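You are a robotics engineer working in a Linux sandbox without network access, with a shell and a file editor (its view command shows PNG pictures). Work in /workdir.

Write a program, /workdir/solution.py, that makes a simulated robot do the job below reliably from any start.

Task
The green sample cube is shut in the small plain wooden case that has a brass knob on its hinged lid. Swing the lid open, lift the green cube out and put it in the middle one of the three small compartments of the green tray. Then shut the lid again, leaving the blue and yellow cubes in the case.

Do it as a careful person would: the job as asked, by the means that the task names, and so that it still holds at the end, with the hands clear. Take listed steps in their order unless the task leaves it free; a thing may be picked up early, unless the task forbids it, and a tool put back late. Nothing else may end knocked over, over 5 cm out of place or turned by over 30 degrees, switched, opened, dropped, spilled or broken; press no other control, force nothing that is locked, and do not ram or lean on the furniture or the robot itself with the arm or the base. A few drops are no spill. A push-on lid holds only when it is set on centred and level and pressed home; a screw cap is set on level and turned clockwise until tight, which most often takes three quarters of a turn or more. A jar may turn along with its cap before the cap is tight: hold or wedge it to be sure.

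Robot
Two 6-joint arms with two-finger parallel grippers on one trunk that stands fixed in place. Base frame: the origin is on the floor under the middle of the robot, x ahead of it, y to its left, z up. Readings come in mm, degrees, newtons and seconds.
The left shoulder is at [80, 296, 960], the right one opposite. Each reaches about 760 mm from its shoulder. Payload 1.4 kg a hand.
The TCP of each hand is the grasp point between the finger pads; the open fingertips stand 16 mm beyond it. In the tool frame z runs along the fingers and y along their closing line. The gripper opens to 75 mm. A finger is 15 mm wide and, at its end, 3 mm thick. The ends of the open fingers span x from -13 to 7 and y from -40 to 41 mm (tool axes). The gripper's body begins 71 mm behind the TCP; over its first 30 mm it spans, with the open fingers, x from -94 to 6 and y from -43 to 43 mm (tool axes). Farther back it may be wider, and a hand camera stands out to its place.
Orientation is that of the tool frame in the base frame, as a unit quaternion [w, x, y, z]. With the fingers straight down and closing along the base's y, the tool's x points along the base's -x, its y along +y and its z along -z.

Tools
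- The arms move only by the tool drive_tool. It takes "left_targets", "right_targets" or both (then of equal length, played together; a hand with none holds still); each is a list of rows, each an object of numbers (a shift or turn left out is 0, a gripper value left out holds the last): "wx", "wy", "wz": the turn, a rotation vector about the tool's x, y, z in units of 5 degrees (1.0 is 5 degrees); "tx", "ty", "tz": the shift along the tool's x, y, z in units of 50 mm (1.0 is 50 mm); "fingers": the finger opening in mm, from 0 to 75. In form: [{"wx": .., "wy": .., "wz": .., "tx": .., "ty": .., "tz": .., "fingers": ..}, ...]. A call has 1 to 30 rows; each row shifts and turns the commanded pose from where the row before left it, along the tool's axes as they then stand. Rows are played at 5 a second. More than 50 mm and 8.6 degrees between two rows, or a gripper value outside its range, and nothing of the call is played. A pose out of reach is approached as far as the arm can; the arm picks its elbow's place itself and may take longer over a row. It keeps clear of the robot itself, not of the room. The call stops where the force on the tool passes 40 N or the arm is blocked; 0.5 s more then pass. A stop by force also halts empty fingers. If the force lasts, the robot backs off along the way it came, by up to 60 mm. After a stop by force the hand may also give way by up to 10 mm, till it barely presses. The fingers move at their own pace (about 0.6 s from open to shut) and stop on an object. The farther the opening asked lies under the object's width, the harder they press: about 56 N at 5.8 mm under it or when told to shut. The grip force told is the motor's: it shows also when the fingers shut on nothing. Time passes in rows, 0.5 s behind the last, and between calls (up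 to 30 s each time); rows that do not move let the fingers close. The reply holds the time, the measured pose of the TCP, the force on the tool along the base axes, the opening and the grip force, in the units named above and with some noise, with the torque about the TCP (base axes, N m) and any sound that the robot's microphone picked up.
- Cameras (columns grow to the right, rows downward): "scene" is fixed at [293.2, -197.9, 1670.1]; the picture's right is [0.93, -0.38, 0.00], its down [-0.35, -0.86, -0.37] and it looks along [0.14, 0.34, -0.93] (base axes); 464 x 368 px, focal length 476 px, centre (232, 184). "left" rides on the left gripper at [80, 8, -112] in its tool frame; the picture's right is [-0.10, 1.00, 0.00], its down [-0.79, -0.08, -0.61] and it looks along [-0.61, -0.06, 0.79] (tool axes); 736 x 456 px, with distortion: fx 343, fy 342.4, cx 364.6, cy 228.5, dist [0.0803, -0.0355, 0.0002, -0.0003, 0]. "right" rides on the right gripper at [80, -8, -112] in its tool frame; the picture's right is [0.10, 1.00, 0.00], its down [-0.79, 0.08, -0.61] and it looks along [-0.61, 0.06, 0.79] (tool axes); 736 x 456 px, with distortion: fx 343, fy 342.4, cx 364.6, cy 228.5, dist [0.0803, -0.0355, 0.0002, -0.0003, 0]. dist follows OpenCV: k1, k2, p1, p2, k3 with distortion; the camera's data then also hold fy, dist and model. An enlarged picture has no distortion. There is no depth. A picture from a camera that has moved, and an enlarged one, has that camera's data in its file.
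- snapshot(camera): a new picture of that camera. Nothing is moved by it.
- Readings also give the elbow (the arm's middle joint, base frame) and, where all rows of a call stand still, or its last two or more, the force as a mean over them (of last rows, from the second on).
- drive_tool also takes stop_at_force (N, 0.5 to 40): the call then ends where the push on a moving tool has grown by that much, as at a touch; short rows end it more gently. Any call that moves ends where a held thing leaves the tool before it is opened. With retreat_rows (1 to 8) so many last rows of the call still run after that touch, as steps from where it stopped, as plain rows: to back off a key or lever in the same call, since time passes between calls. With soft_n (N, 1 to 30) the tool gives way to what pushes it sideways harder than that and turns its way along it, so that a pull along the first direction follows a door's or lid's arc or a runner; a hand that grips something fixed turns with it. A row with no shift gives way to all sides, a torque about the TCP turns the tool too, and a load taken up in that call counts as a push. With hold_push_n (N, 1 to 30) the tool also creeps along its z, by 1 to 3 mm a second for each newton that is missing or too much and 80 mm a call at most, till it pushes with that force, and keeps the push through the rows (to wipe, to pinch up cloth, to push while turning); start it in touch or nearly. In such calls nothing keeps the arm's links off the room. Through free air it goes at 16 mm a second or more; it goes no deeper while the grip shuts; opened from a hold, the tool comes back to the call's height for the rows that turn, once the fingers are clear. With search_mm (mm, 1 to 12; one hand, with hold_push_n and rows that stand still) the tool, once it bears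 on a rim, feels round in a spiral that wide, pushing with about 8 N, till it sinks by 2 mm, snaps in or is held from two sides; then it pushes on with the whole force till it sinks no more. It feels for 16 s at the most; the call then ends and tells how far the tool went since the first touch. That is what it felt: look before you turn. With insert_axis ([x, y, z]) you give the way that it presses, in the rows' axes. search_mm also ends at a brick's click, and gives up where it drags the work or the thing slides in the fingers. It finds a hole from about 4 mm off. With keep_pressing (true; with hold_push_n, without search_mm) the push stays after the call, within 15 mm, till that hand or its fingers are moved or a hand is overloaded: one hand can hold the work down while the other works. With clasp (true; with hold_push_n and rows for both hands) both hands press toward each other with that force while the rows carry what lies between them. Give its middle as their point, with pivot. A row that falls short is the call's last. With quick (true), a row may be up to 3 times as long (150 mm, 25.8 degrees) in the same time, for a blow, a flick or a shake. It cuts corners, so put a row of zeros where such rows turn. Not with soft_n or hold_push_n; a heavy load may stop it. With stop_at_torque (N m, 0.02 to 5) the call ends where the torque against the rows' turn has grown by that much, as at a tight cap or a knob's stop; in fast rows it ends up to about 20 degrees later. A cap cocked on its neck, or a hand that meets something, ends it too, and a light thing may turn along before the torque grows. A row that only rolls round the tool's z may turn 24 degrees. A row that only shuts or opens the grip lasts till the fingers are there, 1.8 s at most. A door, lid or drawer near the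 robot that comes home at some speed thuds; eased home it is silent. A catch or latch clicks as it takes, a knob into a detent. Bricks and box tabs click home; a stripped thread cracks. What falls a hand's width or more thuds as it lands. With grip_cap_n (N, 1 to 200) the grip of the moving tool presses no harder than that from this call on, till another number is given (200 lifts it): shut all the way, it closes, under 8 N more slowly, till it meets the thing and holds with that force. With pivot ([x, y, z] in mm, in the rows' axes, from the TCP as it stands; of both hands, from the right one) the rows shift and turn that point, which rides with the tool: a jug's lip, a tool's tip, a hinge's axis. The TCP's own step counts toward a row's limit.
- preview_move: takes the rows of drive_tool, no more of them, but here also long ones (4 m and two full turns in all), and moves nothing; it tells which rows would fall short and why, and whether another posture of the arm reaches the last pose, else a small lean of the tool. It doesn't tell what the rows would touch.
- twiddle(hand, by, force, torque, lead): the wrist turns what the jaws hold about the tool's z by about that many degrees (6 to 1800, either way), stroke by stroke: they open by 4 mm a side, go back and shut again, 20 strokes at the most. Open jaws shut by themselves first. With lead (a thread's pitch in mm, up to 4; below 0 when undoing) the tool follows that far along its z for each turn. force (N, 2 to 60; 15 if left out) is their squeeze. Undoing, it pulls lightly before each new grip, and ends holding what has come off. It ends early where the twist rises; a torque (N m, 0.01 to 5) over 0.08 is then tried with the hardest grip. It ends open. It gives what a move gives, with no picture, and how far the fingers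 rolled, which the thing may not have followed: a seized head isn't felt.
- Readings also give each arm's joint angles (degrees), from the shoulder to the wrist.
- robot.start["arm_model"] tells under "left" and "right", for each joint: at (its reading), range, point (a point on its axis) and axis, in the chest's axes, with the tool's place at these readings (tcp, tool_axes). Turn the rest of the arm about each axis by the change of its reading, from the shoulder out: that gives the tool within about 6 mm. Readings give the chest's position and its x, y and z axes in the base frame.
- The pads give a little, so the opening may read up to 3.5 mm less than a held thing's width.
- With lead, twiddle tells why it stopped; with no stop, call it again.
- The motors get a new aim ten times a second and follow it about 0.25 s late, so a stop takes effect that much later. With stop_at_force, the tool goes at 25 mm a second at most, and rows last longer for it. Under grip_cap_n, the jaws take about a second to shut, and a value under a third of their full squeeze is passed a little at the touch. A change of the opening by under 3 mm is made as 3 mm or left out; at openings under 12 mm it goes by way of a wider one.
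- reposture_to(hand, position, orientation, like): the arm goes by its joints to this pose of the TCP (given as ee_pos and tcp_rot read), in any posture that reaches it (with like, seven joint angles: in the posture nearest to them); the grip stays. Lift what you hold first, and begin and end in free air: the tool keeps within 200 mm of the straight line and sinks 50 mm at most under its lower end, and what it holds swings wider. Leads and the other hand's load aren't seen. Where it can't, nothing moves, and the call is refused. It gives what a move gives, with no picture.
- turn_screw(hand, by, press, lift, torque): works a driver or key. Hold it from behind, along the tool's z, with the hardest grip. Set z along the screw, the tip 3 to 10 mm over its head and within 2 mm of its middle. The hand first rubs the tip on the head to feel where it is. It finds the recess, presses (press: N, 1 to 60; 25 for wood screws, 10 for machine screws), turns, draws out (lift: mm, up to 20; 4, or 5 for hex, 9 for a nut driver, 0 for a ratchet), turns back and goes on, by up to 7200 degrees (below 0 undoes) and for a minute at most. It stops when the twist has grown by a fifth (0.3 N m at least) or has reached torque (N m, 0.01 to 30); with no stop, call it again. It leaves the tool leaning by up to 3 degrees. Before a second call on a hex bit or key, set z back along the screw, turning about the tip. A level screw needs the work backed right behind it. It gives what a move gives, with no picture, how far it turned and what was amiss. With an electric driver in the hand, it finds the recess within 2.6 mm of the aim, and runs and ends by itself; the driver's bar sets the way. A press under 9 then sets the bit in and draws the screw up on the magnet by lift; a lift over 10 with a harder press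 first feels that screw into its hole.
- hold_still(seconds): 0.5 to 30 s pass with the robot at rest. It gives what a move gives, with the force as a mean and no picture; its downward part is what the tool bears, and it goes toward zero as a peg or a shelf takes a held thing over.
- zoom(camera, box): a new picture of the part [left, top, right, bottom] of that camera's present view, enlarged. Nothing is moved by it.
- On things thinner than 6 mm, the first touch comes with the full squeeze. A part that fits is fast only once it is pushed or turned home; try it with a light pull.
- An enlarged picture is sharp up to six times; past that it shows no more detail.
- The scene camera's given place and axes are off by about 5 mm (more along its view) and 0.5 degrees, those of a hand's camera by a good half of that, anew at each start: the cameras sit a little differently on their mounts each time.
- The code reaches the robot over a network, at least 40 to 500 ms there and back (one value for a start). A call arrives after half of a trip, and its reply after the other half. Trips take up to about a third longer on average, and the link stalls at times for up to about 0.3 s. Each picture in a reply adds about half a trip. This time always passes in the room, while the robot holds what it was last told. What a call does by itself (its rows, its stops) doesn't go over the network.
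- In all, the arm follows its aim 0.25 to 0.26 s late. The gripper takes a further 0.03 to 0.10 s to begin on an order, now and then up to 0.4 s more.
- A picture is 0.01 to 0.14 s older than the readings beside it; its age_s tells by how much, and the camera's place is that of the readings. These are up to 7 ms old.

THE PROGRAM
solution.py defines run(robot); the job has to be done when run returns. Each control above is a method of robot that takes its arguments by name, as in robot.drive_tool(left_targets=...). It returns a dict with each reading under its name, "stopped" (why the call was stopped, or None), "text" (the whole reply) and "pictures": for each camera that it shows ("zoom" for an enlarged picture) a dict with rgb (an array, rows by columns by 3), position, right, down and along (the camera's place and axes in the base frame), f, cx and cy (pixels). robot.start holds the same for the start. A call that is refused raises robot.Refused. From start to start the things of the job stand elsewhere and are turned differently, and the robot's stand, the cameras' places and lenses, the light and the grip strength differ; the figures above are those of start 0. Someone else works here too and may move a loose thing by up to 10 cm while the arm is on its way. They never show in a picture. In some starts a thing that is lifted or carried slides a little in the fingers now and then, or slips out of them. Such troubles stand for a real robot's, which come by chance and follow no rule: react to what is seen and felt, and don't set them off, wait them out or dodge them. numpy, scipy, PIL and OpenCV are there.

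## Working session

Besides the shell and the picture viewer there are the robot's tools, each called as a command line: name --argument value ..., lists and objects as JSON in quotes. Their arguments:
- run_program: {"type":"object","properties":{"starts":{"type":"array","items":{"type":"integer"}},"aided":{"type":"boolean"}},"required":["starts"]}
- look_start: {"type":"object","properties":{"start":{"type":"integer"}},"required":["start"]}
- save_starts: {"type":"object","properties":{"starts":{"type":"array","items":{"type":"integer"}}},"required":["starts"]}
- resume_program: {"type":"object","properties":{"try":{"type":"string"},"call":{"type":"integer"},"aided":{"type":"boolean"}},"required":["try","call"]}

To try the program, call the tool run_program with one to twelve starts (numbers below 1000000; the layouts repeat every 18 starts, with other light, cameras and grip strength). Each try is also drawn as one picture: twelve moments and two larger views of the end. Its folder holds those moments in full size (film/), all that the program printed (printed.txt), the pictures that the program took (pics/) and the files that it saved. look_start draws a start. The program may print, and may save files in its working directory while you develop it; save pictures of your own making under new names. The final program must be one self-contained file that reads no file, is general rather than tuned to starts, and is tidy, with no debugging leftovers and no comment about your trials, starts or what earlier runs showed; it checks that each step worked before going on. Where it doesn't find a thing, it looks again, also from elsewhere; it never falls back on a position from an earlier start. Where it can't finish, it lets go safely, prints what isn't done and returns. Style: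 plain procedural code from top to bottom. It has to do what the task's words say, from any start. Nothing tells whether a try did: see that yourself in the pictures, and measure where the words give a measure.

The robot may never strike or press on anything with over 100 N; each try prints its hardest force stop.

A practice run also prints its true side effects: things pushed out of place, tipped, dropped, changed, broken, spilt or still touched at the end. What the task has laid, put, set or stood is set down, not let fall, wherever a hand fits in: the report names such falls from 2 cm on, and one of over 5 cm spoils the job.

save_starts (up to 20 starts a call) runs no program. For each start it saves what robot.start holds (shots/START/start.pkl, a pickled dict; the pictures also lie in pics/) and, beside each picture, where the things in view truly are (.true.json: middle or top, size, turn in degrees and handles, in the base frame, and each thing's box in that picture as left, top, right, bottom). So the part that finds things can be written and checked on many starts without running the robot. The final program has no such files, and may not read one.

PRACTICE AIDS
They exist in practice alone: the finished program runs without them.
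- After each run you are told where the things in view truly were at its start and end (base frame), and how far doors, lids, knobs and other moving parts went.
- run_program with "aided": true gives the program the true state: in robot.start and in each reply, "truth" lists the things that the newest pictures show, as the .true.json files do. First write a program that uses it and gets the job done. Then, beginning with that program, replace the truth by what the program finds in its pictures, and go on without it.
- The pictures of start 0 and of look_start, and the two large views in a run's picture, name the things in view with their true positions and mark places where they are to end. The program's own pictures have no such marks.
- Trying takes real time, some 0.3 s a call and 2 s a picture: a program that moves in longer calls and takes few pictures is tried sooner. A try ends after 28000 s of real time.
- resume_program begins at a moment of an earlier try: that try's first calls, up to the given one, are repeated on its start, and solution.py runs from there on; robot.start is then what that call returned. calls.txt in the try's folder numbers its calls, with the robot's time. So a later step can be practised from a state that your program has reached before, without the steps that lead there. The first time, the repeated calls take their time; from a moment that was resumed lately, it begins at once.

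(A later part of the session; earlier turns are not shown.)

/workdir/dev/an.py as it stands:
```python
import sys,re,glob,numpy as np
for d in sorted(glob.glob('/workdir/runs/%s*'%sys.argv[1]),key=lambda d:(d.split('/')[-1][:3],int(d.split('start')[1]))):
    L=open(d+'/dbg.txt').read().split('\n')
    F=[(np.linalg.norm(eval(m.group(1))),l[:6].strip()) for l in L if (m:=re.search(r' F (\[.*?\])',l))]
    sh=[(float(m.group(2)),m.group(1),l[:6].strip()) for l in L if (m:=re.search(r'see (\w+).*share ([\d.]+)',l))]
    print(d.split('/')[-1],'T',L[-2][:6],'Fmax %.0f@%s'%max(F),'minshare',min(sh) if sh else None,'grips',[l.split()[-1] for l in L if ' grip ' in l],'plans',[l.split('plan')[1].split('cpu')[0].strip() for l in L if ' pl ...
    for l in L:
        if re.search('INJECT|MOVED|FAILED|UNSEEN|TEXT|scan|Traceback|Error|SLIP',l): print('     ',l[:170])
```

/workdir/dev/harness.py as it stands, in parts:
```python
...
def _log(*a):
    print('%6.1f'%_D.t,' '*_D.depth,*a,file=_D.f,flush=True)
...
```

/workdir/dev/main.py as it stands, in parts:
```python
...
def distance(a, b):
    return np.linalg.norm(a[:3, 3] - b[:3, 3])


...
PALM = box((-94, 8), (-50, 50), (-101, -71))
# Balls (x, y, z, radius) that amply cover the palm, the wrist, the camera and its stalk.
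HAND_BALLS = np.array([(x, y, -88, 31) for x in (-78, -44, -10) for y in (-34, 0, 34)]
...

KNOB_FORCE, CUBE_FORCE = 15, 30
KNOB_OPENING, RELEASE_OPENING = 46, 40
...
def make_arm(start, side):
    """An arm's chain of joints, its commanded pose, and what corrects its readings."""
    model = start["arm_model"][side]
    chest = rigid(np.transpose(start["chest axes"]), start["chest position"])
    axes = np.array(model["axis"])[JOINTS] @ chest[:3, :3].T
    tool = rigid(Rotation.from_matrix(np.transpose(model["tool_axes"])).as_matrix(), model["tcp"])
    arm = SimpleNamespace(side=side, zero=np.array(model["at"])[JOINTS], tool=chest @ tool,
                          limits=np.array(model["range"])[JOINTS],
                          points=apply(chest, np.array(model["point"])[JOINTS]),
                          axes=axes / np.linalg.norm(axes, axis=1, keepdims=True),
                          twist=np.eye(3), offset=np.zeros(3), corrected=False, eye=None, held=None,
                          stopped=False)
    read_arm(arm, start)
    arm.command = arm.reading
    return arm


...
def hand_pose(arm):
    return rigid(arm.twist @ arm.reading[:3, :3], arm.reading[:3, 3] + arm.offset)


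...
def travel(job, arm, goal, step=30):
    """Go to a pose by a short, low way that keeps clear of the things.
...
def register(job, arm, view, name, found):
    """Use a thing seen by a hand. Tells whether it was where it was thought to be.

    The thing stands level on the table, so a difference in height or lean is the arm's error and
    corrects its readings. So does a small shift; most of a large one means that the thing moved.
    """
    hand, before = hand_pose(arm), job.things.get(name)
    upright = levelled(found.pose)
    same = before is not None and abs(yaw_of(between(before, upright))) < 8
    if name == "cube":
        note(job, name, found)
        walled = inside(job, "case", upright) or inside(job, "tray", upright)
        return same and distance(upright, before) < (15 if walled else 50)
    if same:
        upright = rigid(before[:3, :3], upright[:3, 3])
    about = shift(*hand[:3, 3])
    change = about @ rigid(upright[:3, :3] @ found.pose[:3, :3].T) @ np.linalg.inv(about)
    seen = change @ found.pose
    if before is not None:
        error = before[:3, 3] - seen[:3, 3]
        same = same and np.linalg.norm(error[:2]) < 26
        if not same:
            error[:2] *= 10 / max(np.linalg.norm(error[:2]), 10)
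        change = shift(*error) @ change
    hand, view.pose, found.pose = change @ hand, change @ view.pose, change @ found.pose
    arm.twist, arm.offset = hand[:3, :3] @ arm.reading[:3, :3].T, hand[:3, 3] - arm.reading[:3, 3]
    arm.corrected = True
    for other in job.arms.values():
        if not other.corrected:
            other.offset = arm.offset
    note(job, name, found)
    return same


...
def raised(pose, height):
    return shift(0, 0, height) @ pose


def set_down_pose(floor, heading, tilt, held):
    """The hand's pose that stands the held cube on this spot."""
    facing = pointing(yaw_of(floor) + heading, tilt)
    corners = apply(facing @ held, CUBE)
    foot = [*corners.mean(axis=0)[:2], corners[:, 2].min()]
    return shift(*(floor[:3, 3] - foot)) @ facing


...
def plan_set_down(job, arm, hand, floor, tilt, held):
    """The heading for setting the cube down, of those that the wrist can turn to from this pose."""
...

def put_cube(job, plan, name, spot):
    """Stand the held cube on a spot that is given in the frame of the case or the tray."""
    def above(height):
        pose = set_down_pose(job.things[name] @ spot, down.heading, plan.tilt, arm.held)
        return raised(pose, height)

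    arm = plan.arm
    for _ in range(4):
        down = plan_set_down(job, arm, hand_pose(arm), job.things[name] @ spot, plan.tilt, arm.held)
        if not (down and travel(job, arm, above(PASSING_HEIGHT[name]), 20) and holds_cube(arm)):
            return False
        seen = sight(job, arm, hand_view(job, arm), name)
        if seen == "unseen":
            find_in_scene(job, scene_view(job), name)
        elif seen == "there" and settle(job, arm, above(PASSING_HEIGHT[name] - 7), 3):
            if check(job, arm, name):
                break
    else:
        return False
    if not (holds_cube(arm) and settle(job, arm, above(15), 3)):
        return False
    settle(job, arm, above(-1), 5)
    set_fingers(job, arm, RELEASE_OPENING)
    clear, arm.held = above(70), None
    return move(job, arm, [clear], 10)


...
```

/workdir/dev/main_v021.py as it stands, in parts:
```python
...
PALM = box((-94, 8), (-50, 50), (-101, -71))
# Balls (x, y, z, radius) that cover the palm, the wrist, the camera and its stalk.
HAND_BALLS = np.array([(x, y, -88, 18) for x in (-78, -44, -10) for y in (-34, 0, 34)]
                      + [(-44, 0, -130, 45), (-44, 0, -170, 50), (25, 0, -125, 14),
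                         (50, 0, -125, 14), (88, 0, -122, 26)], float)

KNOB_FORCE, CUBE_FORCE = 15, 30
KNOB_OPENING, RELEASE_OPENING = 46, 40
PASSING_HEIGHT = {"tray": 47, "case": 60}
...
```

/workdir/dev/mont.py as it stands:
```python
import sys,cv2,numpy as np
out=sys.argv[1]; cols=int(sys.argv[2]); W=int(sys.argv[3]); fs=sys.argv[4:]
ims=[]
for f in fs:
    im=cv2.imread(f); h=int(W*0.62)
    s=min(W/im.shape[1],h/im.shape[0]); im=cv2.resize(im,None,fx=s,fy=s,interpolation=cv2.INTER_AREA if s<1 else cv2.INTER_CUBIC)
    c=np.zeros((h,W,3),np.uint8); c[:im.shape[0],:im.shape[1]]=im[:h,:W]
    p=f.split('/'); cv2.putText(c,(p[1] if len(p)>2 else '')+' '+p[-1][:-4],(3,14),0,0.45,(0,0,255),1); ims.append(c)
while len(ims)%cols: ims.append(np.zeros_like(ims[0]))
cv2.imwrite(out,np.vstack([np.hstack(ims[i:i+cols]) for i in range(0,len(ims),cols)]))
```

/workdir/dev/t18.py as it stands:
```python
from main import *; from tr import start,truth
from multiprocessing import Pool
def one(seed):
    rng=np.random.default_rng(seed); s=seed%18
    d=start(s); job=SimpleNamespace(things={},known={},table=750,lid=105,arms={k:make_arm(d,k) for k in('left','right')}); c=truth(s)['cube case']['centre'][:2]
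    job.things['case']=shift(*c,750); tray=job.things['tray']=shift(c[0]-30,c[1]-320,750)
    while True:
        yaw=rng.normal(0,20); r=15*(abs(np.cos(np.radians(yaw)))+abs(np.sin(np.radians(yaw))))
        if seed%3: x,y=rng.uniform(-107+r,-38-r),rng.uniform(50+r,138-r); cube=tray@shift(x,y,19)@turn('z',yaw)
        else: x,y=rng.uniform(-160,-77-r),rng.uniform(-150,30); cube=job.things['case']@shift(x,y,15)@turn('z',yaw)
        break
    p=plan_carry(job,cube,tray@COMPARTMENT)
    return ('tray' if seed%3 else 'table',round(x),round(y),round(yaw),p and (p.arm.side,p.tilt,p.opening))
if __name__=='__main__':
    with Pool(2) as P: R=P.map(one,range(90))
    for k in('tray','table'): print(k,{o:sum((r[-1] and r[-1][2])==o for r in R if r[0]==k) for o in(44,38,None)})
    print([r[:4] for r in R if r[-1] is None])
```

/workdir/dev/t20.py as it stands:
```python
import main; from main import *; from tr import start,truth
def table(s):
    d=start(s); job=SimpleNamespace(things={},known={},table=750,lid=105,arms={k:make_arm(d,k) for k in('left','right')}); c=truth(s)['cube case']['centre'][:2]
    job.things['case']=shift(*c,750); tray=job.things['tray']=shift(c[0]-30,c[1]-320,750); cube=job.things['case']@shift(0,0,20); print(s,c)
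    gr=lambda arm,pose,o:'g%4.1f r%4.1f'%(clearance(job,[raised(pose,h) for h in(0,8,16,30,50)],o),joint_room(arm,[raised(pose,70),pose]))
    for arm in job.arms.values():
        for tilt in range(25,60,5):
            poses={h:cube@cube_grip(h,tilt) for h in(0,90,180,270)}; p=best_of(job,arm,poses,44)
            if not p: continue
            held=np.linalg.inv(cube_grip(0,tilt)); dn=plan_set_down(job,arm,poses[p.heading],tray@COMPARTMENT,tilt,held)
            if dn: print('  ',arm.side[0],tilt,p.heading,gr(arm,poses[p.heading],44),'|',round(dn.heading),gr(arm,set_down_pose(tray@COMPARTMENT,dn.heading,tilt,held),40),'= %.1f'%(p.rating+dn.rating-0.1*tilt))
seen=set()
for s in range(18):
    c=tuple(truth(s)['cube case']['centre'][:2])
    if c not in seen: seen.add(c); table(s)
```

```bash
cd /workdir/dev && python - <<'E'
s=open('main.py').read()
old=s[s.index('# Balls (x, y, z, radius) that amply'):s.index('KNOB_FORCE, CUBE_FORCE')]
new='''# Balls (x, y, z, radius) that cover the palm, the wrist, the camera and its stalk.
HAND_BALLS = np.array([(x, y, -88, radius) for x, radius in ((-78, 31), (-44, 22), (-10, 18))
                       for y in (-34, 0, 34)]
                      + [(-44, 0, -130, 45), (-44, 0, -170, 50), (25, 0, -125, 14),
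                         (50, 0, -125, 14), (88, 0, -122, 26)], float)

'''
s=s.replace(old,new)
old=s[s.index('def put_cube'):s.index('        if not (down and travel(job, arm, above(PASSING')]
new='''def put_cube(job, plan, name, spot):
    """Stand the held cube on a spot that is given in the frame of the case or the tray.

    Where the arm's reach falls short, the hand tilts forward a little more than it did in taking.
    """
    def above(height):
        pose = set_down_pose(job.things[name] @ spot, down.heading, tilt, arm.held)
        return raised(pose, height)

    arm = plan.arm
    for _ in range(4):
        for tilt in (plan.tilt, plan.tilt + 4, plan.tilt + 8):
            down = plan_set_down(job, arm, hand_pose(arm), job.things[name] @ spot, tilt, arm.held)
            if down:
                break
'''
s=s.replace(old,new)
open('main.py','w').write(s)
E
awk 'length>100' main.py; sed -n '/^def put_cube/,/^def let_go/p' main.py; python t18.py; python t19.py | sort -u -k2; python t20.py | tail -8
```

```text
def put_cube(job, plan, name, spot):
    """Stand the held cube on a spot that is given in the frame of the case or the tray.

    Where the arm's reach falls short, the hand tilts forward a little more than it did in taking.
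    """
    def above(height):
        pose = set_down_pose(job.things[name] @ spot, down.heading, tilt, arm.held)
        return raised(pose, height)

    arm = plan.arm
    for _ in range(4):
        for tilt in (plan.tilt, plan.tilt + 4, plan.tilt + 8):
            down = plan_set_down(job, arm, hand_pose(arm), job.things[name] @ spot, tilt, arm.held)
            if down:
                break
        if not (down and travel(job, arm, above(PASSING_HEIGHT[name]), 20) and holds_cube(arm)):
            return False
        seen = sight(job, arm, hand_view(job, arm), name)
        if seen == "unseen":
            find_in_scene(job, scene_view(job), name)
        elif seen == "there" and settle(job, arm, above(PASSING_HEIGHT[name] - 7), 3):
            if check(job, arm, name):
                break
    else:
        return False
    if not (holds_cube(arm) and settle(job, arm, above(15), 3)):
        return False
    settle(job, arm, above(-1), 5)
    set_fingers(job, arm, RELEASE_OPENING)
    clear, arm.held = above(70), None
    return move(job, arm, [clear], 10)


def let_go(job, arm):
tray {44: 54, 38: 4, None: 2}
table {44: 30, 38: 0, None: 0}
[('tray', -89, 67, 5), ('tray', -88, 118, -17)]
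2 l 45 0 pick 19 7.7 far 61 down -10 34 knob [66, 170, 37, 91]
3 l 45 0 pick 19 7.7 far 61 down -20 34 knob [66, 170, 29, 104]
0 l 45 0 pick 19 7.7 far 61 down 0 34 knob [66, 170, 37, 91]
1 r 45 0 pick 19 7.7 far 61 down 0 34 knob [66, 170, 29, 104]
   l 55 0 g 8.9 r61.3 | 0 g 3.8 r24.7 = 21.5
3 [540.0, 120.0]
   l 40 0 g 7.2 r67.8 | -40 g 4.2 r19.0 = 21.8
   l 45 0 g 7.7 r69.6 | -20 g 4.3 r18.3 = 22.0
   l 50 0 g 8.4 r64.6 | -10 g 4.6 r16.5 = 21.8
   l 55 0 g 8.9 r59.1 | -10 g 2.5 r26.5 = 20.3
   r 50 0 g 8.4 r 9.1 | 0 g 6.6 r30.8 = 20.9
   r 55 0 g 8.9 r21.5 | 0 g 3.8 r27.2 = 21.5
```

```bash
cd /workdir && (cat dev/main.py dev/harness.py; echo "_SALT=11; _KINDS=['drop']"; cat dev/faults.py; cat <<'E'
_pick0=_pick
def _pick(robot):
    _pick0(robot)
    if not _os.getcwd().endswith(('201','205','302')) and _os.environ.get('X') is None: pass
import os as _os
_psd=plan_set_down
def plan_set_down(job,arm,hand,floor,tilt,held):
    r=_psd(job,arm,hand,floor,tilt,held)
    if arm.held is not None: _log('INJECT-none down tilt',tilt,r)
    return r
E
) > solution.py
```

```text
(no output)
```

run_program --starts '[201,205,302,411]' --aided true

```text
start 201: the program ran to its end; ended at 158 s after 100 calls; force stops 0; side effects: none; picture: runs/025_start201/film.png
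truly, at the start (base frame, mm): cube case lid middle [540.0, 121.0, 802.0], turned to -0.0 degrees (shut 0.0, open 105.0); tray's small middle compartment top [437.0, -200.0, 754.0], turned -90.0 degrees; cube case middle [540.0, 120.0, 774.0], turned -180.0 degrees; compartment tray middle [510.0, -200.0, 767.0], turned -90.0 degrees
truly, at the end (base frame, mm): cube case lid middle [536.0, 124.0, 802.0], turned to -0.0 degrees (shut 0.0, open 105.0); cube middle [454.0, -195.0, 769.0], turned -98.0 degrees; tray's small middle compartment top [437.0, -200.0, 754.0], turned -90.0 degrees; cube middle [624.0, -469.0, 765.0], turned -90.0 degrees; cube middle [624.0, -508.0, 765.0], turned -87.0 degrees; cube middle [626.0, -431.0, 765.0], turned -96.0 degrees; compartment tray middle [510.0, -200.0, 767.0], turned -90.0 degrees; cube middle [626.0, -547.0, 765.0], turned -87.0 degrees
truly, parts that move: cube case lid turns from 0 (shut) to 105 (open) degrees: -0 at the start, -0 to 105 on the way, -0 at the end; read key slides from 0 (shut) to 2 (open) mm: -0 at the start, -0 to -0 on the way, -0 at the end; turntable key slides from 0 (shut) to 2 (open) mm: -0 at the start, -0 to -0 on the way, -0 at the end
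FAULT drop 0.51 0
Done: the green cube is in its compartment and the lid is shut.

start 205: the program ran to its end; ended at 192 s after 104 calls; force stops 0; side effects: none; picture: runs/025_start205/film.png
truly, at the start (base frame, mm): cube case lid middle [540.0, 121.0, 802.0], turned to -0.0 degrees (shut 0.0, open 105.0); tray's small middle compartment top [437.0, -200.0, 754.0], turned -90.0 degrees; cube case middle [540.0, 120.0, 774.0], turned -180.0 degrees; compartment tray middle [510.0, -200.0, 767.0], turned -90.0 degrees
truly, at the end (base frame, mm): cube case lid middle [538.0, 121.0, 802.0], turned to -0.0 degrees (shut 0.0, open 105.0); cube middle [441.0, -201.0, 769.0], turned -90.0 degrees; tray's small middle compartment top [437.0, -200.0, 754.0], turned -90.0 degrees; cube middle [624.0, -469.0, 765.0], turned -90.0 degrees; cube middle [626.0, -431.0, 765.0], turned -96.0 degrees; compartment tray middle [510.0, -200.0, 767.0], turned -90.0 degrees; cube middle [624.0, -508.0, 765.0], turned -87.0 degrees; cube middle [626.0, -547.0, 765.0], turned -87.0 degrees
truly, parts that move: cube case lid turns from 0 (shut) to 105 (open) degrees: -0 at the start, -0 to 105 on the way, -0 at the end; read key slides from 0 (shut) to 2 (open) mm: -0 at the start, -0 to -0 on the way, -0 at the end; turntable key slides from 0 (shut) to 2 (open) mm: -0 at the start, -0 to -0 on the way, -0 at the end
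FAULT drop 0.41 0
Done: the green cube is in its compartment and the lid is shut.

start 302: the program ran to its end; ended at 155 s after 102 calls; force stops 0; side effects: none; picture: runs/025_start302/film.png
truly, at the start (base frame, mm): cube case lid middle [540.0, 121.0, 802.0], turned to -0.0 degrees (shut 0.0, open 105.0); tray's small middle compartment top [437.0, -200.0, 754.0], turned -90.0 degrees; cube case middle [540.0, 120.0, 774.0], turned 180.0 degrees; compartment tray middle [510.0, -200.0, 767.0], turned -90.0 degrees
truly, at the end (base frame, mm): cube case lid middle [535.0, 120.0, 802.0], turned to -0.0 degrees (shut 0.0, open 105.0); cube middle [442.0, -200.0, 769.0], turned -91.0 degrees; tray's small middle compartment top [437.0, -200.0, 754.0], turned -90.0 degrees; cube middle [624.0, -469.0, 765.0], turned -90.0 degrees; cube middle [623.0, -508.0, 765.0], turned -88.0 degrees; compartment tray middle [510.0, -200.0, 767.0], turned -90.0 degrees; cube middle [626.0, -431.0, 765.0], turned -96.0 degrees; cube middle [626.0, -547.0, 765.0], turned -87.0 degrees
truly, parts that move: cube case lid turns from 0 (shut) to 105 (open) degrees: -0 at the start, -0 to 105 on the way, -0 at the end; read key slides from 0 (shut) to 2 (open) mm: -0 at the start, -0 to -0 on the way, -0 at the end; turntable key slides from 0 (shut) to 2 (open) mm: -0 at the start, -0 to -0 on the way, -0 at the end
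FAULT drop 0.38 0
Done: the green cube is in its compartment and the lid is shut.

start 411: the program ran to its end; ended at 217 s after 104 calls; force stops 0; side effects: none; picture: runs/025_start411/film.png
truly, at the start (base frame, mm): cube case lid middle [540.0, 121.0, 802.0], turned to -0.0 degrees (shut 0.0, open 105.0); tray's small middle compartment top [437.0, -200.0, 754.0], turned -90.0 degrees; cube case middle [540.0, 120.0, 774.0], turned 180.0 degrees; compartment tray middle [510.0, -200.0, 767.0], turned -90.0 degrees
truly, at the end (base frame, mm): cube case lid middle [536.0, 121.0, 802.0], turned to -0.0 degrees (shut 0.0, open 105.0); cube middle [439.0, -207.0, 769.0], turned -60.0 degrees; tray's small middle compartment top [437.0, -200.0, 754.0], turned -90.0 degrees; cube middle [624.0, -469.0, 765.0], turned -90.0 degrees; cube middle [623.0, -508.0, 765.0], turned -88.0 degrees; cube middle [626.0, -431.0, 765.0], turned -96.0 degrees; cube middle [626.0, -547.0, 765.0], turned -87.0 degrees; compartment tray middle [510.0, -200.0, 767.0], turned -90.0 degrees
truly, parts that move: cube case lid turns from 0 (shut) to 105 (open) degrees: -0 at the start, -0 to 105 on the way, -0 at the end; read key slides from 0 (shut) to 2 (open) mm: -0 at the start, -0 to -0 on the way, -0 at the end; turntable key slides from 0 (shut) to 2 (open) mm: -0 at the start, -0 to -0 on the way, -0 at the end
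FAULT drop 0.08 0
Done: the green cube is in its compartment and the lid is shut.
```

```bash
cd /workdir && python dev/an.py 025 | cut -c1-200
```

```text
025_start201 T  155.9 Fmax 12@62.6 minshare (0.68, 'tray', '104.2') grips ['17.0', '29.3', '29.3', '17.0'] plans ['left -30 78', "('right', 50)", "('right', 35)", 'left -30 78']
        66.1   INJECT-none down tilt 50 namespace(heading=np.float64(0.6563639533234469), rating=np.float64(13.600723299887488))
        69.1   INJECT drop [403.8  19.6 836. ] 105.0
        77.1  put_cube FAILED
       100.4   INJECT-none down tilt 35 namespace(heading=np.float64(-9.338988796762006), rating=16.2)
       149.7    TEXT None ['heard: thud']
025_start205 T  188.1 Fmax 17@79.1 minshare (0.86, 'case', '114.1') grips ['17.2', '29.3', '29.3', '17.3'] plans ['left -30 78', "('right', 50)", "('right', 40)", 'left -30 78']
        83.2   INJECT-none down tilt 50 namespace(heading=np.float64(0.530818700018978), rating=np.float64(13.935731019043725))
        86.5   INJECT drop [409.8  55.4 914.4] 105.0
        87.8   TEXT None ['heard: thud']
        95.7  put_cube FAILED
       122.2   INJECT-none down tilt 40 namespace(heading=np.float64(0.535570368242868), rating=16.2)
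025_start302 T  153.5 Fmax 16@65.3 minshare (0.78, 'case', '91.1') grips ['17.1', '29.3', '29.3', '17.2'] plans ['left -30 78', "('right', 50)", "('right', 45)", 'left -30 78']
        65.3   INJECT-none down tilt 50 namespace(heading=np.float64(-0.16685598984697314), rating=np.float64(10.532538611926086))
        67.7   INJECT drop [421.4  82.4 846.6] 105.0
        76.4  put_cube FAILED
        97.7   INJECT-none down tilt 45 namespace(heading=np.float64(-0.16338175138391728), rating=np.float64(16.028260543972205))
025_start411 T  212.3 Fmax 14@165.9 minshare (0.93, 'case', '30.5') grips ['17.0', '29.2', '29.2', '17.0'] plans ['left -30 78', "('left', 40)", "('left', 40)", 'left -30 78']
        84.3   INJECT-none down tilt 40 namespace(heading=np.float64(-60.05642014208812), rating=np.float64(10.889741924039294))
        86.4   INJECT drop [514.  130.2 861.6] 105.0
        97.6  put_cube FAILED
       129.1   INJECT-none down tilt 40 namespace(heading=np.float64(-60.05731335878044), rating=np.float64(10.860929303688046))
       205.0    TEXT None ['heard: thud']
```

```bash
cd /workdir && grep -E "see tray" runs/025_start201/dbg.txt | cut -c1-150; python dev/mont.py /tmp/m.png 2 736 $(grep -E "see tray" runs/025_start201/dbg.txt | tail -4 | sed 's/.*img \([0-9]*\).*/runs\/025_start201\/d\1.jpg/'); cat dev/t10.py
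```

```text
  89.3   see tray same [ 511.4 -202.8  754.5] yaw -0.7 lid 0.0 n 116 share 0.95 twist [-0.1  0.1 -0.2] offset [-2.  -2.5  6.3] img 12 
  93.7   see tray same [ 511.4 -202.8  754.5] yaw -0.7 lid 0.0 n 82 share 0.75 twist [0.8 1.3 2.7] offset [-17.2   0.5  15.1] img 14 
 104.2   see tray same [ 511.4 -202.8  754.5] yaw -0.7 lid 0.0 n 128 share 0.68 twist [ 1.3 -1.1 -1.1] offset [-19.4  -7.6   6.3] img 16 ('held', arra
 106.3   see tray same [ 511.4 -202.8  754.5] yaw -0.7 lid 0.0 n 135 share 0.78 twist [ 1.1 -1.1 -1.5] offset [-15.   -7.5   5.5] img 17 ('held', arra
# replay hand sightings
import main; from main import *; from ld import pic; import sys,glob,pickle
np.set_printoptions(precision=1,suppress=True,linewidth=220)
def load(run):
    for r in pickle.load(open(run+'/recs.pkl','rb')):
        p=dict(r['meta'],rgb=cv2.imdecode(r['png'],1)); v=make_view(p,colour_cast(pic(run,'000_'+r['side'])))
        v.pose=r['pose']; v.hidden=np.unpackbits(r['hidden']).reshape(v.hidden.shape); v.sway=3; v.lid_doubt=r['lid_doubt']
        yield r,v
if __name__=='__main__':
  S={}; ims=[]
  for run in sorted(sum([glob.glob('/workdir/runs/%s*'%a) for a in sys.argv[2:]],[])):
    for r,v in load(run):
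        name=r['name']
        if name not in r['things']: continue
        f=max([fit_thing(v,name,r['things'][name],r['lid'] if name=='case' else 0,d,k) for d,k in((6,20),(15,45))],key=lambda e:e.share)
        key=name+('' if name!='case' else '%d'%(round(r['lid']/25)*25)); S.setdefault(key,[]).append((f.share,f.count))
        if f.share<float(sys.argv[1]):
            print(run[-12:],r['t'],key,'%.2f'%f.share,f.count)
            im=np.uint8(np.clip(v.rgb-4,0,255))[...,::-1].copy(); parts=shape_of(name,f.angle); w,n=outline(v,parts,f.pose); px=project(v,apply(f.pose,w@np.vstack(parts)))
            o,fo=edge_offsets(v,name if name!='cube' else 'faces',px,n,3)
            for q,a,b in zip(px,o,fo): cv2.circle(im,tuple(np.int32(q.round())),2,(0,255,0) if b and abs(a)<1.5 else (0,0,255) if b else (255,0,0),-1)
            ims.append((f.share,im))
  for k in sorted(S): a=np.array(S[k]); print(k,len(a),'share min %.2f med %.2f count min %d'%(a[:,0].min(),np.median(a[:,0]),a[:,1].min()))
  ims=[i for _,i in sorted(ims,key=lambda x:x[0])[:8]]
  if len(ims)%2: ims.append(ims[0]*0)
  if ims: cv2.imwrite('/tmp/m.png',np.vstack([np.hstack(ims[i:i+2]) for i in range(0,len(ims),2)]))
```

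View /tmp/m.png

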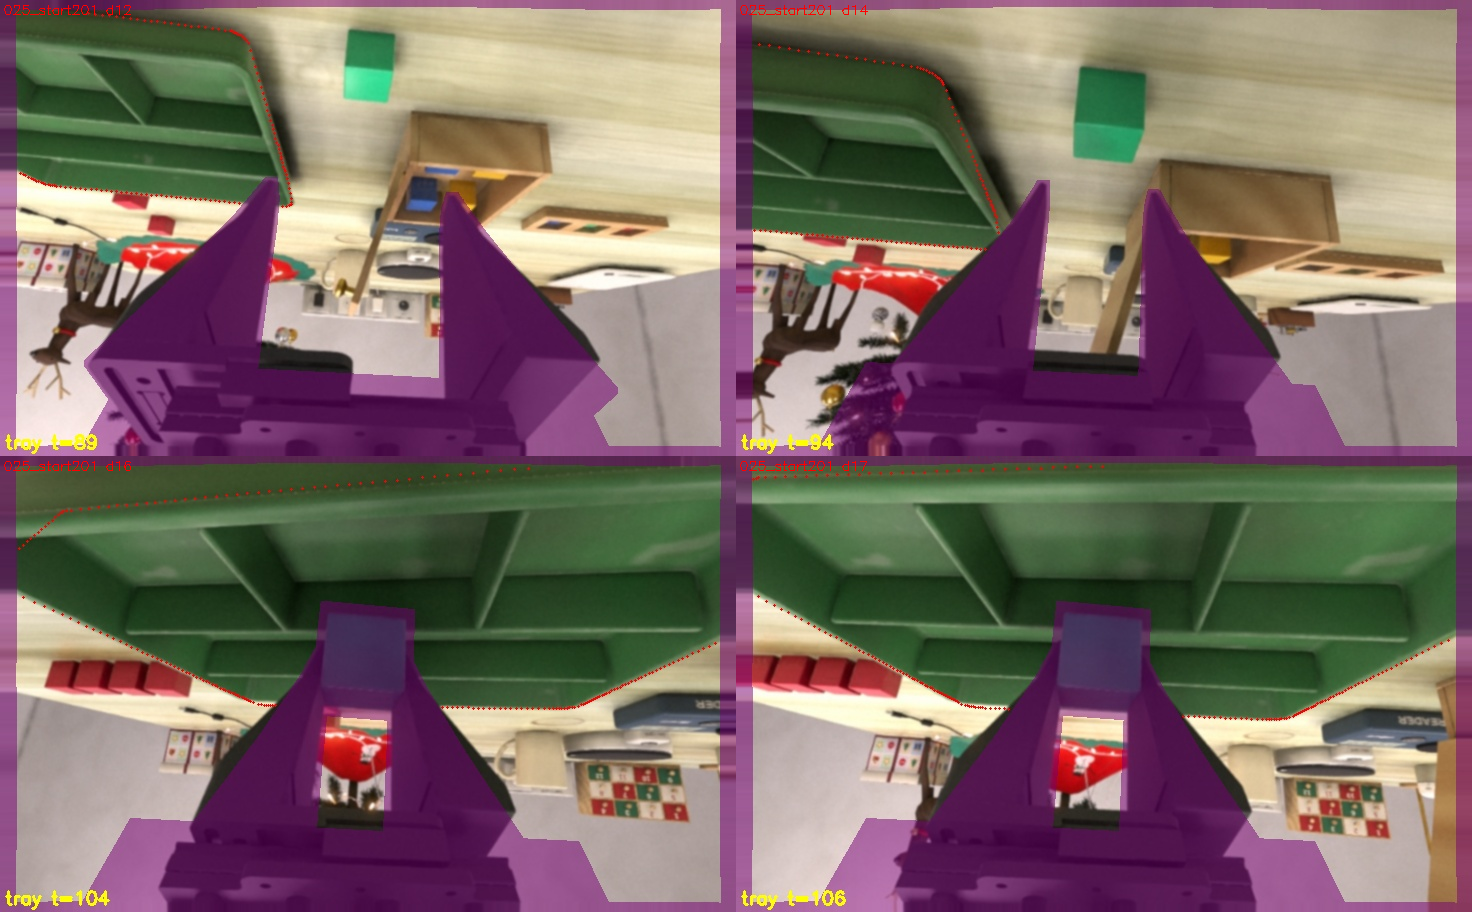

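```bash
cd /workdir/dev && python - <<'E'
s=open('main.py').read()
def rep(a,b):
    global s
    assert s.count(a)==1,a
    s=s.replace(a,b)
rep('''                          twist=np.eye(3), offset=np.zeros(3), corrected=False, eye=None, held=None,
                          stopped=False)''','''                          twist=np.eye(3), offset=np.zeros(3), corrected_at=None, eye=None,
                          held=None, stopped=False)''')
rep('''    corrects its readings. So does a small shift; most of a large one means that the thing moved.
    """''','''    corrects its readings. So does a small shift; most of a large one means that the thing moved.
    A weak fit doesn't overrule a correction that was taken close by.
    """''')
rep('''        same = same and np.linalg.norm(error[:2]) < 26
''','''        same = same and np.linalg.norm(error[:2]) < 26
        close_by = arm.corrected_at is not None and distance(arm.corrected_at, hand) < 120
        if same and close_by and found.share < 0.8:
            return True
''')
rep('''    arm.corrected = True
    for other in job.arms.values():
        if not other.corrected:''','''    arm.corrected_at = hand
    for other in job.arms.values():
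        if other.corrected_at is None:''')
open('main.py','w').write(s)
E
awk 'length>100' main.py; grep -n "corrected" main.py; cd ..; (cat dev/main.py dev/harness.py; echo "_SALT=11; _KINDS=['drop']"; cat dev/faults.py) > solution.py
```

```text
500:                          twist=np.eye(3), offset=np.zeros(3), corrected_at=None, eye=None,
753:        close_by = arm.corrected_at is not None and distance(arm.corrected_at, hand) < 120
761:    arm.corrected_at = hand
763:        if other.corrected_at is None:
```

run_program --starts '[201,203,302]' --aided true

```text
start 201: the program ran to its end; ended at 163 s after 104 calls; force stops 0; side effects: none; picture: runs/026_start201/film.png
truly, at the start (base frame, mm): cube case lid middle [540.0, 121.0, 802.0], turned to -0.0 degrees (shut 0.0, open 105.0); tray's small middle compartment top [437.0, -200.0, 754.0], turned -90.0 degrees; cube case middle [540.0, 120.0, 774.0], turned -180.0 degrees; compartment tray middle [510.0, -200.0, 767.0], turned -90.0 degrees
truly, at the end (base frame, mm): cube case lid middle [536.0, 120.0, 802.0], turned to -0.0 degrees (shut 0.0, open 105.0); cube middle [440.0, -200.0, 769.0], turned -99.0 degrees; tray's small middle compartment top [437.0, -200.0, 754.0], turned -90.0 degrees; cube middle [624.0, -469.0, 765.0], turned -90.0 degrees; cube middle [624.0, -508.0, 765.0], turned -87.0 degrees; cube middle [626.0, -431.0, 765.0], turned -96.0 degrees; compartment tray middle [510.0, -200.0, 767.0], turned -90.0 degrees; cube middle [626.0, -547.0, 765.0], turned -87.0 degrees
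truly, parts that move: cube case lid turns from 0 (shut) to 105 (open) degrees: -0 at the start, -0 to 105 on the way, -0 at the end; read key slides from 0 (shut) to 2 (open) mm: -0 at the start, -0 to -0 on the way, -0 at the end; turntable key slides from 0 (shut) to 2 (open) mm: -0 at the start, -0 to -0 on the way, -0 at the end
FAULT drop 0.51 0
Done: the green cube is in its compartment and the lid is shut.

start 203: the program ran to its end; ended at 159 s after 101 calls; force stops 0; side effects: none; picture: runs/026_start203/film.png
truly, at the start (base frame, mm): cube case lid middle [490.0, 121.0, 802.0], turned to -0.0 degrees (shut 0.0, open 105.0); tray's small middle compartment top [387.0, -200.0, 754.0], turned -90.0 degrees; compartment tray middle [460.0, -200.0, 767.0], turned -90.0 degrees; cube case middle [490.0, 120.0, 774.0], turned 180.0 degrees
truly, at the end (base frame, mm): cube case lid middle [488.0, 118.0, 802.0], turned to -0.0 degrees (shut 0.0, open 105.0); cube middle [389.0, -201.0, 769.0], turned 70.0 degrees; tray's small middle compartment top [387.0, -200.0, 754.0], turned -90.0 degrees; cube middle [574.0, -469.0, 765.0], turned -90.0 degrees; cube middle [576.0, -431.0, 765.0], turned -96.0 degrees; cube middle [573.0, -508.0, 765.0], turned -88.0 degrees; cube middle [576.0, -547.0, 765.0], turned -87.0 degrees; compartment tray middle [460.0, -200.0, 767.0], turned -90.0 degrees; cube middle [439.0, 139.0, 770.0], turned -90.0 degrees; sorting board middle [610.0, 360.0, 758.0], turned -90.0 degrees
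truly, parts that move: cube case lid turns from 0 (shut) to 105 (open) degrees: -0 at the start, -0 to 105 on the way, -0 at the end; read key slides from 0 (shut) to 2 (open) mm: -0 at the start, -0 to -0 on the way, -0 at the end; turntable key slides from 0 (shut) to 2 (open) mm: -0 at the start, -0 to -0 on the way, -0 at the end
FAULT drop 0.82 1
Done: the green cube is in its compartment and the lid is shut.

start 302: the program ran to its end; ended at 154 s after 98 calls; force stops 0; side effects: none; picture: runs/026_start302/film.png
truly, at the start (base frame, mm): cube case lid middle [540.0, 121.0, 802.0], turned to -0.0 degrees (shut 0.0, open 105.0); tray's small middle compartment top [437.0, -200.0, 754.0], turned -90.0 degrees; cube case middle [540.0, 120.0, 774.0], turned 180.0 degrees; compartment tray middle [510.0, -200.0, 767.0], turned -90.0 degrees
truly, at the end (base frame, mm): cube case lid middle [532.0, 123.0, 802.0], turned to -0.0 degrees (shut 0.0, open 105.0); cube middle [442.0, -200.0, 769.0], turned -90.0 degrees; tray's small middle compartment top [437.0, -200.0, 754.0], turned -90.0 degrees; cube middle [624.0, -469.0, 765.0], turned -90.0 degrees; cube middle [623.0, -508.0, 765.0], turned -88.0 degrees; cube middle [626.0, -431.0, 765.0], turned -96.0 degrees; compartment tray middle [510.0, -200.0, 767.0], turned -90.0 degrees; cube middle [626.0, -547.0, 765.0], turned -87.0 degrees
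truly, parts that move: cube case lid turns from 0 (shut) to 105 (open) degrees: -0 at the start, -0 to 105 on the way, -0 at the end; read key slides from 0 (shut) to 2 (open) mm: -0 at the start, -0 to -0 on the way, -0 at the end; turntable key slides from 0 (shut) to 2 (open) mm: -0 at the start, -0 to -0 on the way, -0 at the end
FAULT drop 0.38 0
Done: the green cube is in its compartment and the lid is shut.
```

```bash
cd /workdir && python dev/an.py 026 | cut -c1-200
```

```text
026_start201 T  161.8 Fmax 15@64.7 minshare (0.81, 'tray', '98.8') grips ['17.0', '29.3', '29.3', '17.0'] plans ['left -30 78', "('right', 50)", "('right', 35)", 'left -30 78']
        73.2   INJECT drop [405.6  21.6 919. ] 105.0
        75.0   TEXT None ['heard: thud']
        81.6  put_cube FAILED
       155.6    TEXT None ['heard: thud']
026_start203 T  156.5 Fmax 17@75.1 minshare (0.94, 'case', '130.7') grips ['17.1', '29.3', '29.3', '17.1'] plans ['left -30 78', "('left', 35)", "('right', 5)", 'left -30 78']
        69.3   INJECT drop [ 372.  -105.3  830.9] 104.70659652809674
        75.1  put_cube FAILED
       150.8    TEXT None ['heard: thud']
026_start302 T  152.3 Fmax 12@120.7 minshare (0.84, 'case', '91.5') grips ['17.1', '29.4', '29.3', '17.4'] plans ['left -30 78', "('right', 50)", "('right', 40)", 'left -30 78']
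        67.4   INJECT drop [418.5  81.8 923.9] 105.0
        68.8   TEXT None ['heard: thud']
        75.7  put_cube FAILED
```

```bash
cd /workdir && cp dev/main.py solution.py && (python -m pyflakes solution.py 2>&1 | head -3); python - <<'E'
import ast,re
s=open('/workdir/solution.py').read(); t=ast.parse(s)
names=[n.name for n in t.body if isinstance(n,ast.FunctionDef)]+[x.id for n in t.body if isinstance(n,ast.Assign) for tg in n.targets for x in ast.walk(tg) if isinstance(x,ast.Name)]
print('unused',[n for n in names if len(re.findall(r'\b%s\b'%n,s))<2],'lines',s.count('\n'))
print(re.findall(r'\bopen\(|truth|pickle|json|print\(.*',s))
E
```

```text
python3.13: No module named pyflakes
unused ['run'] lines 1150
['print("Stopped: %s." % trouble)', 'print("Not done: the green cube was not seen in the tray\'s middle small compartment.")', 'print("Not done: the lid is not shut.")', 'print("Done: the green cube is in its compartment and the lid is shut.")']
```

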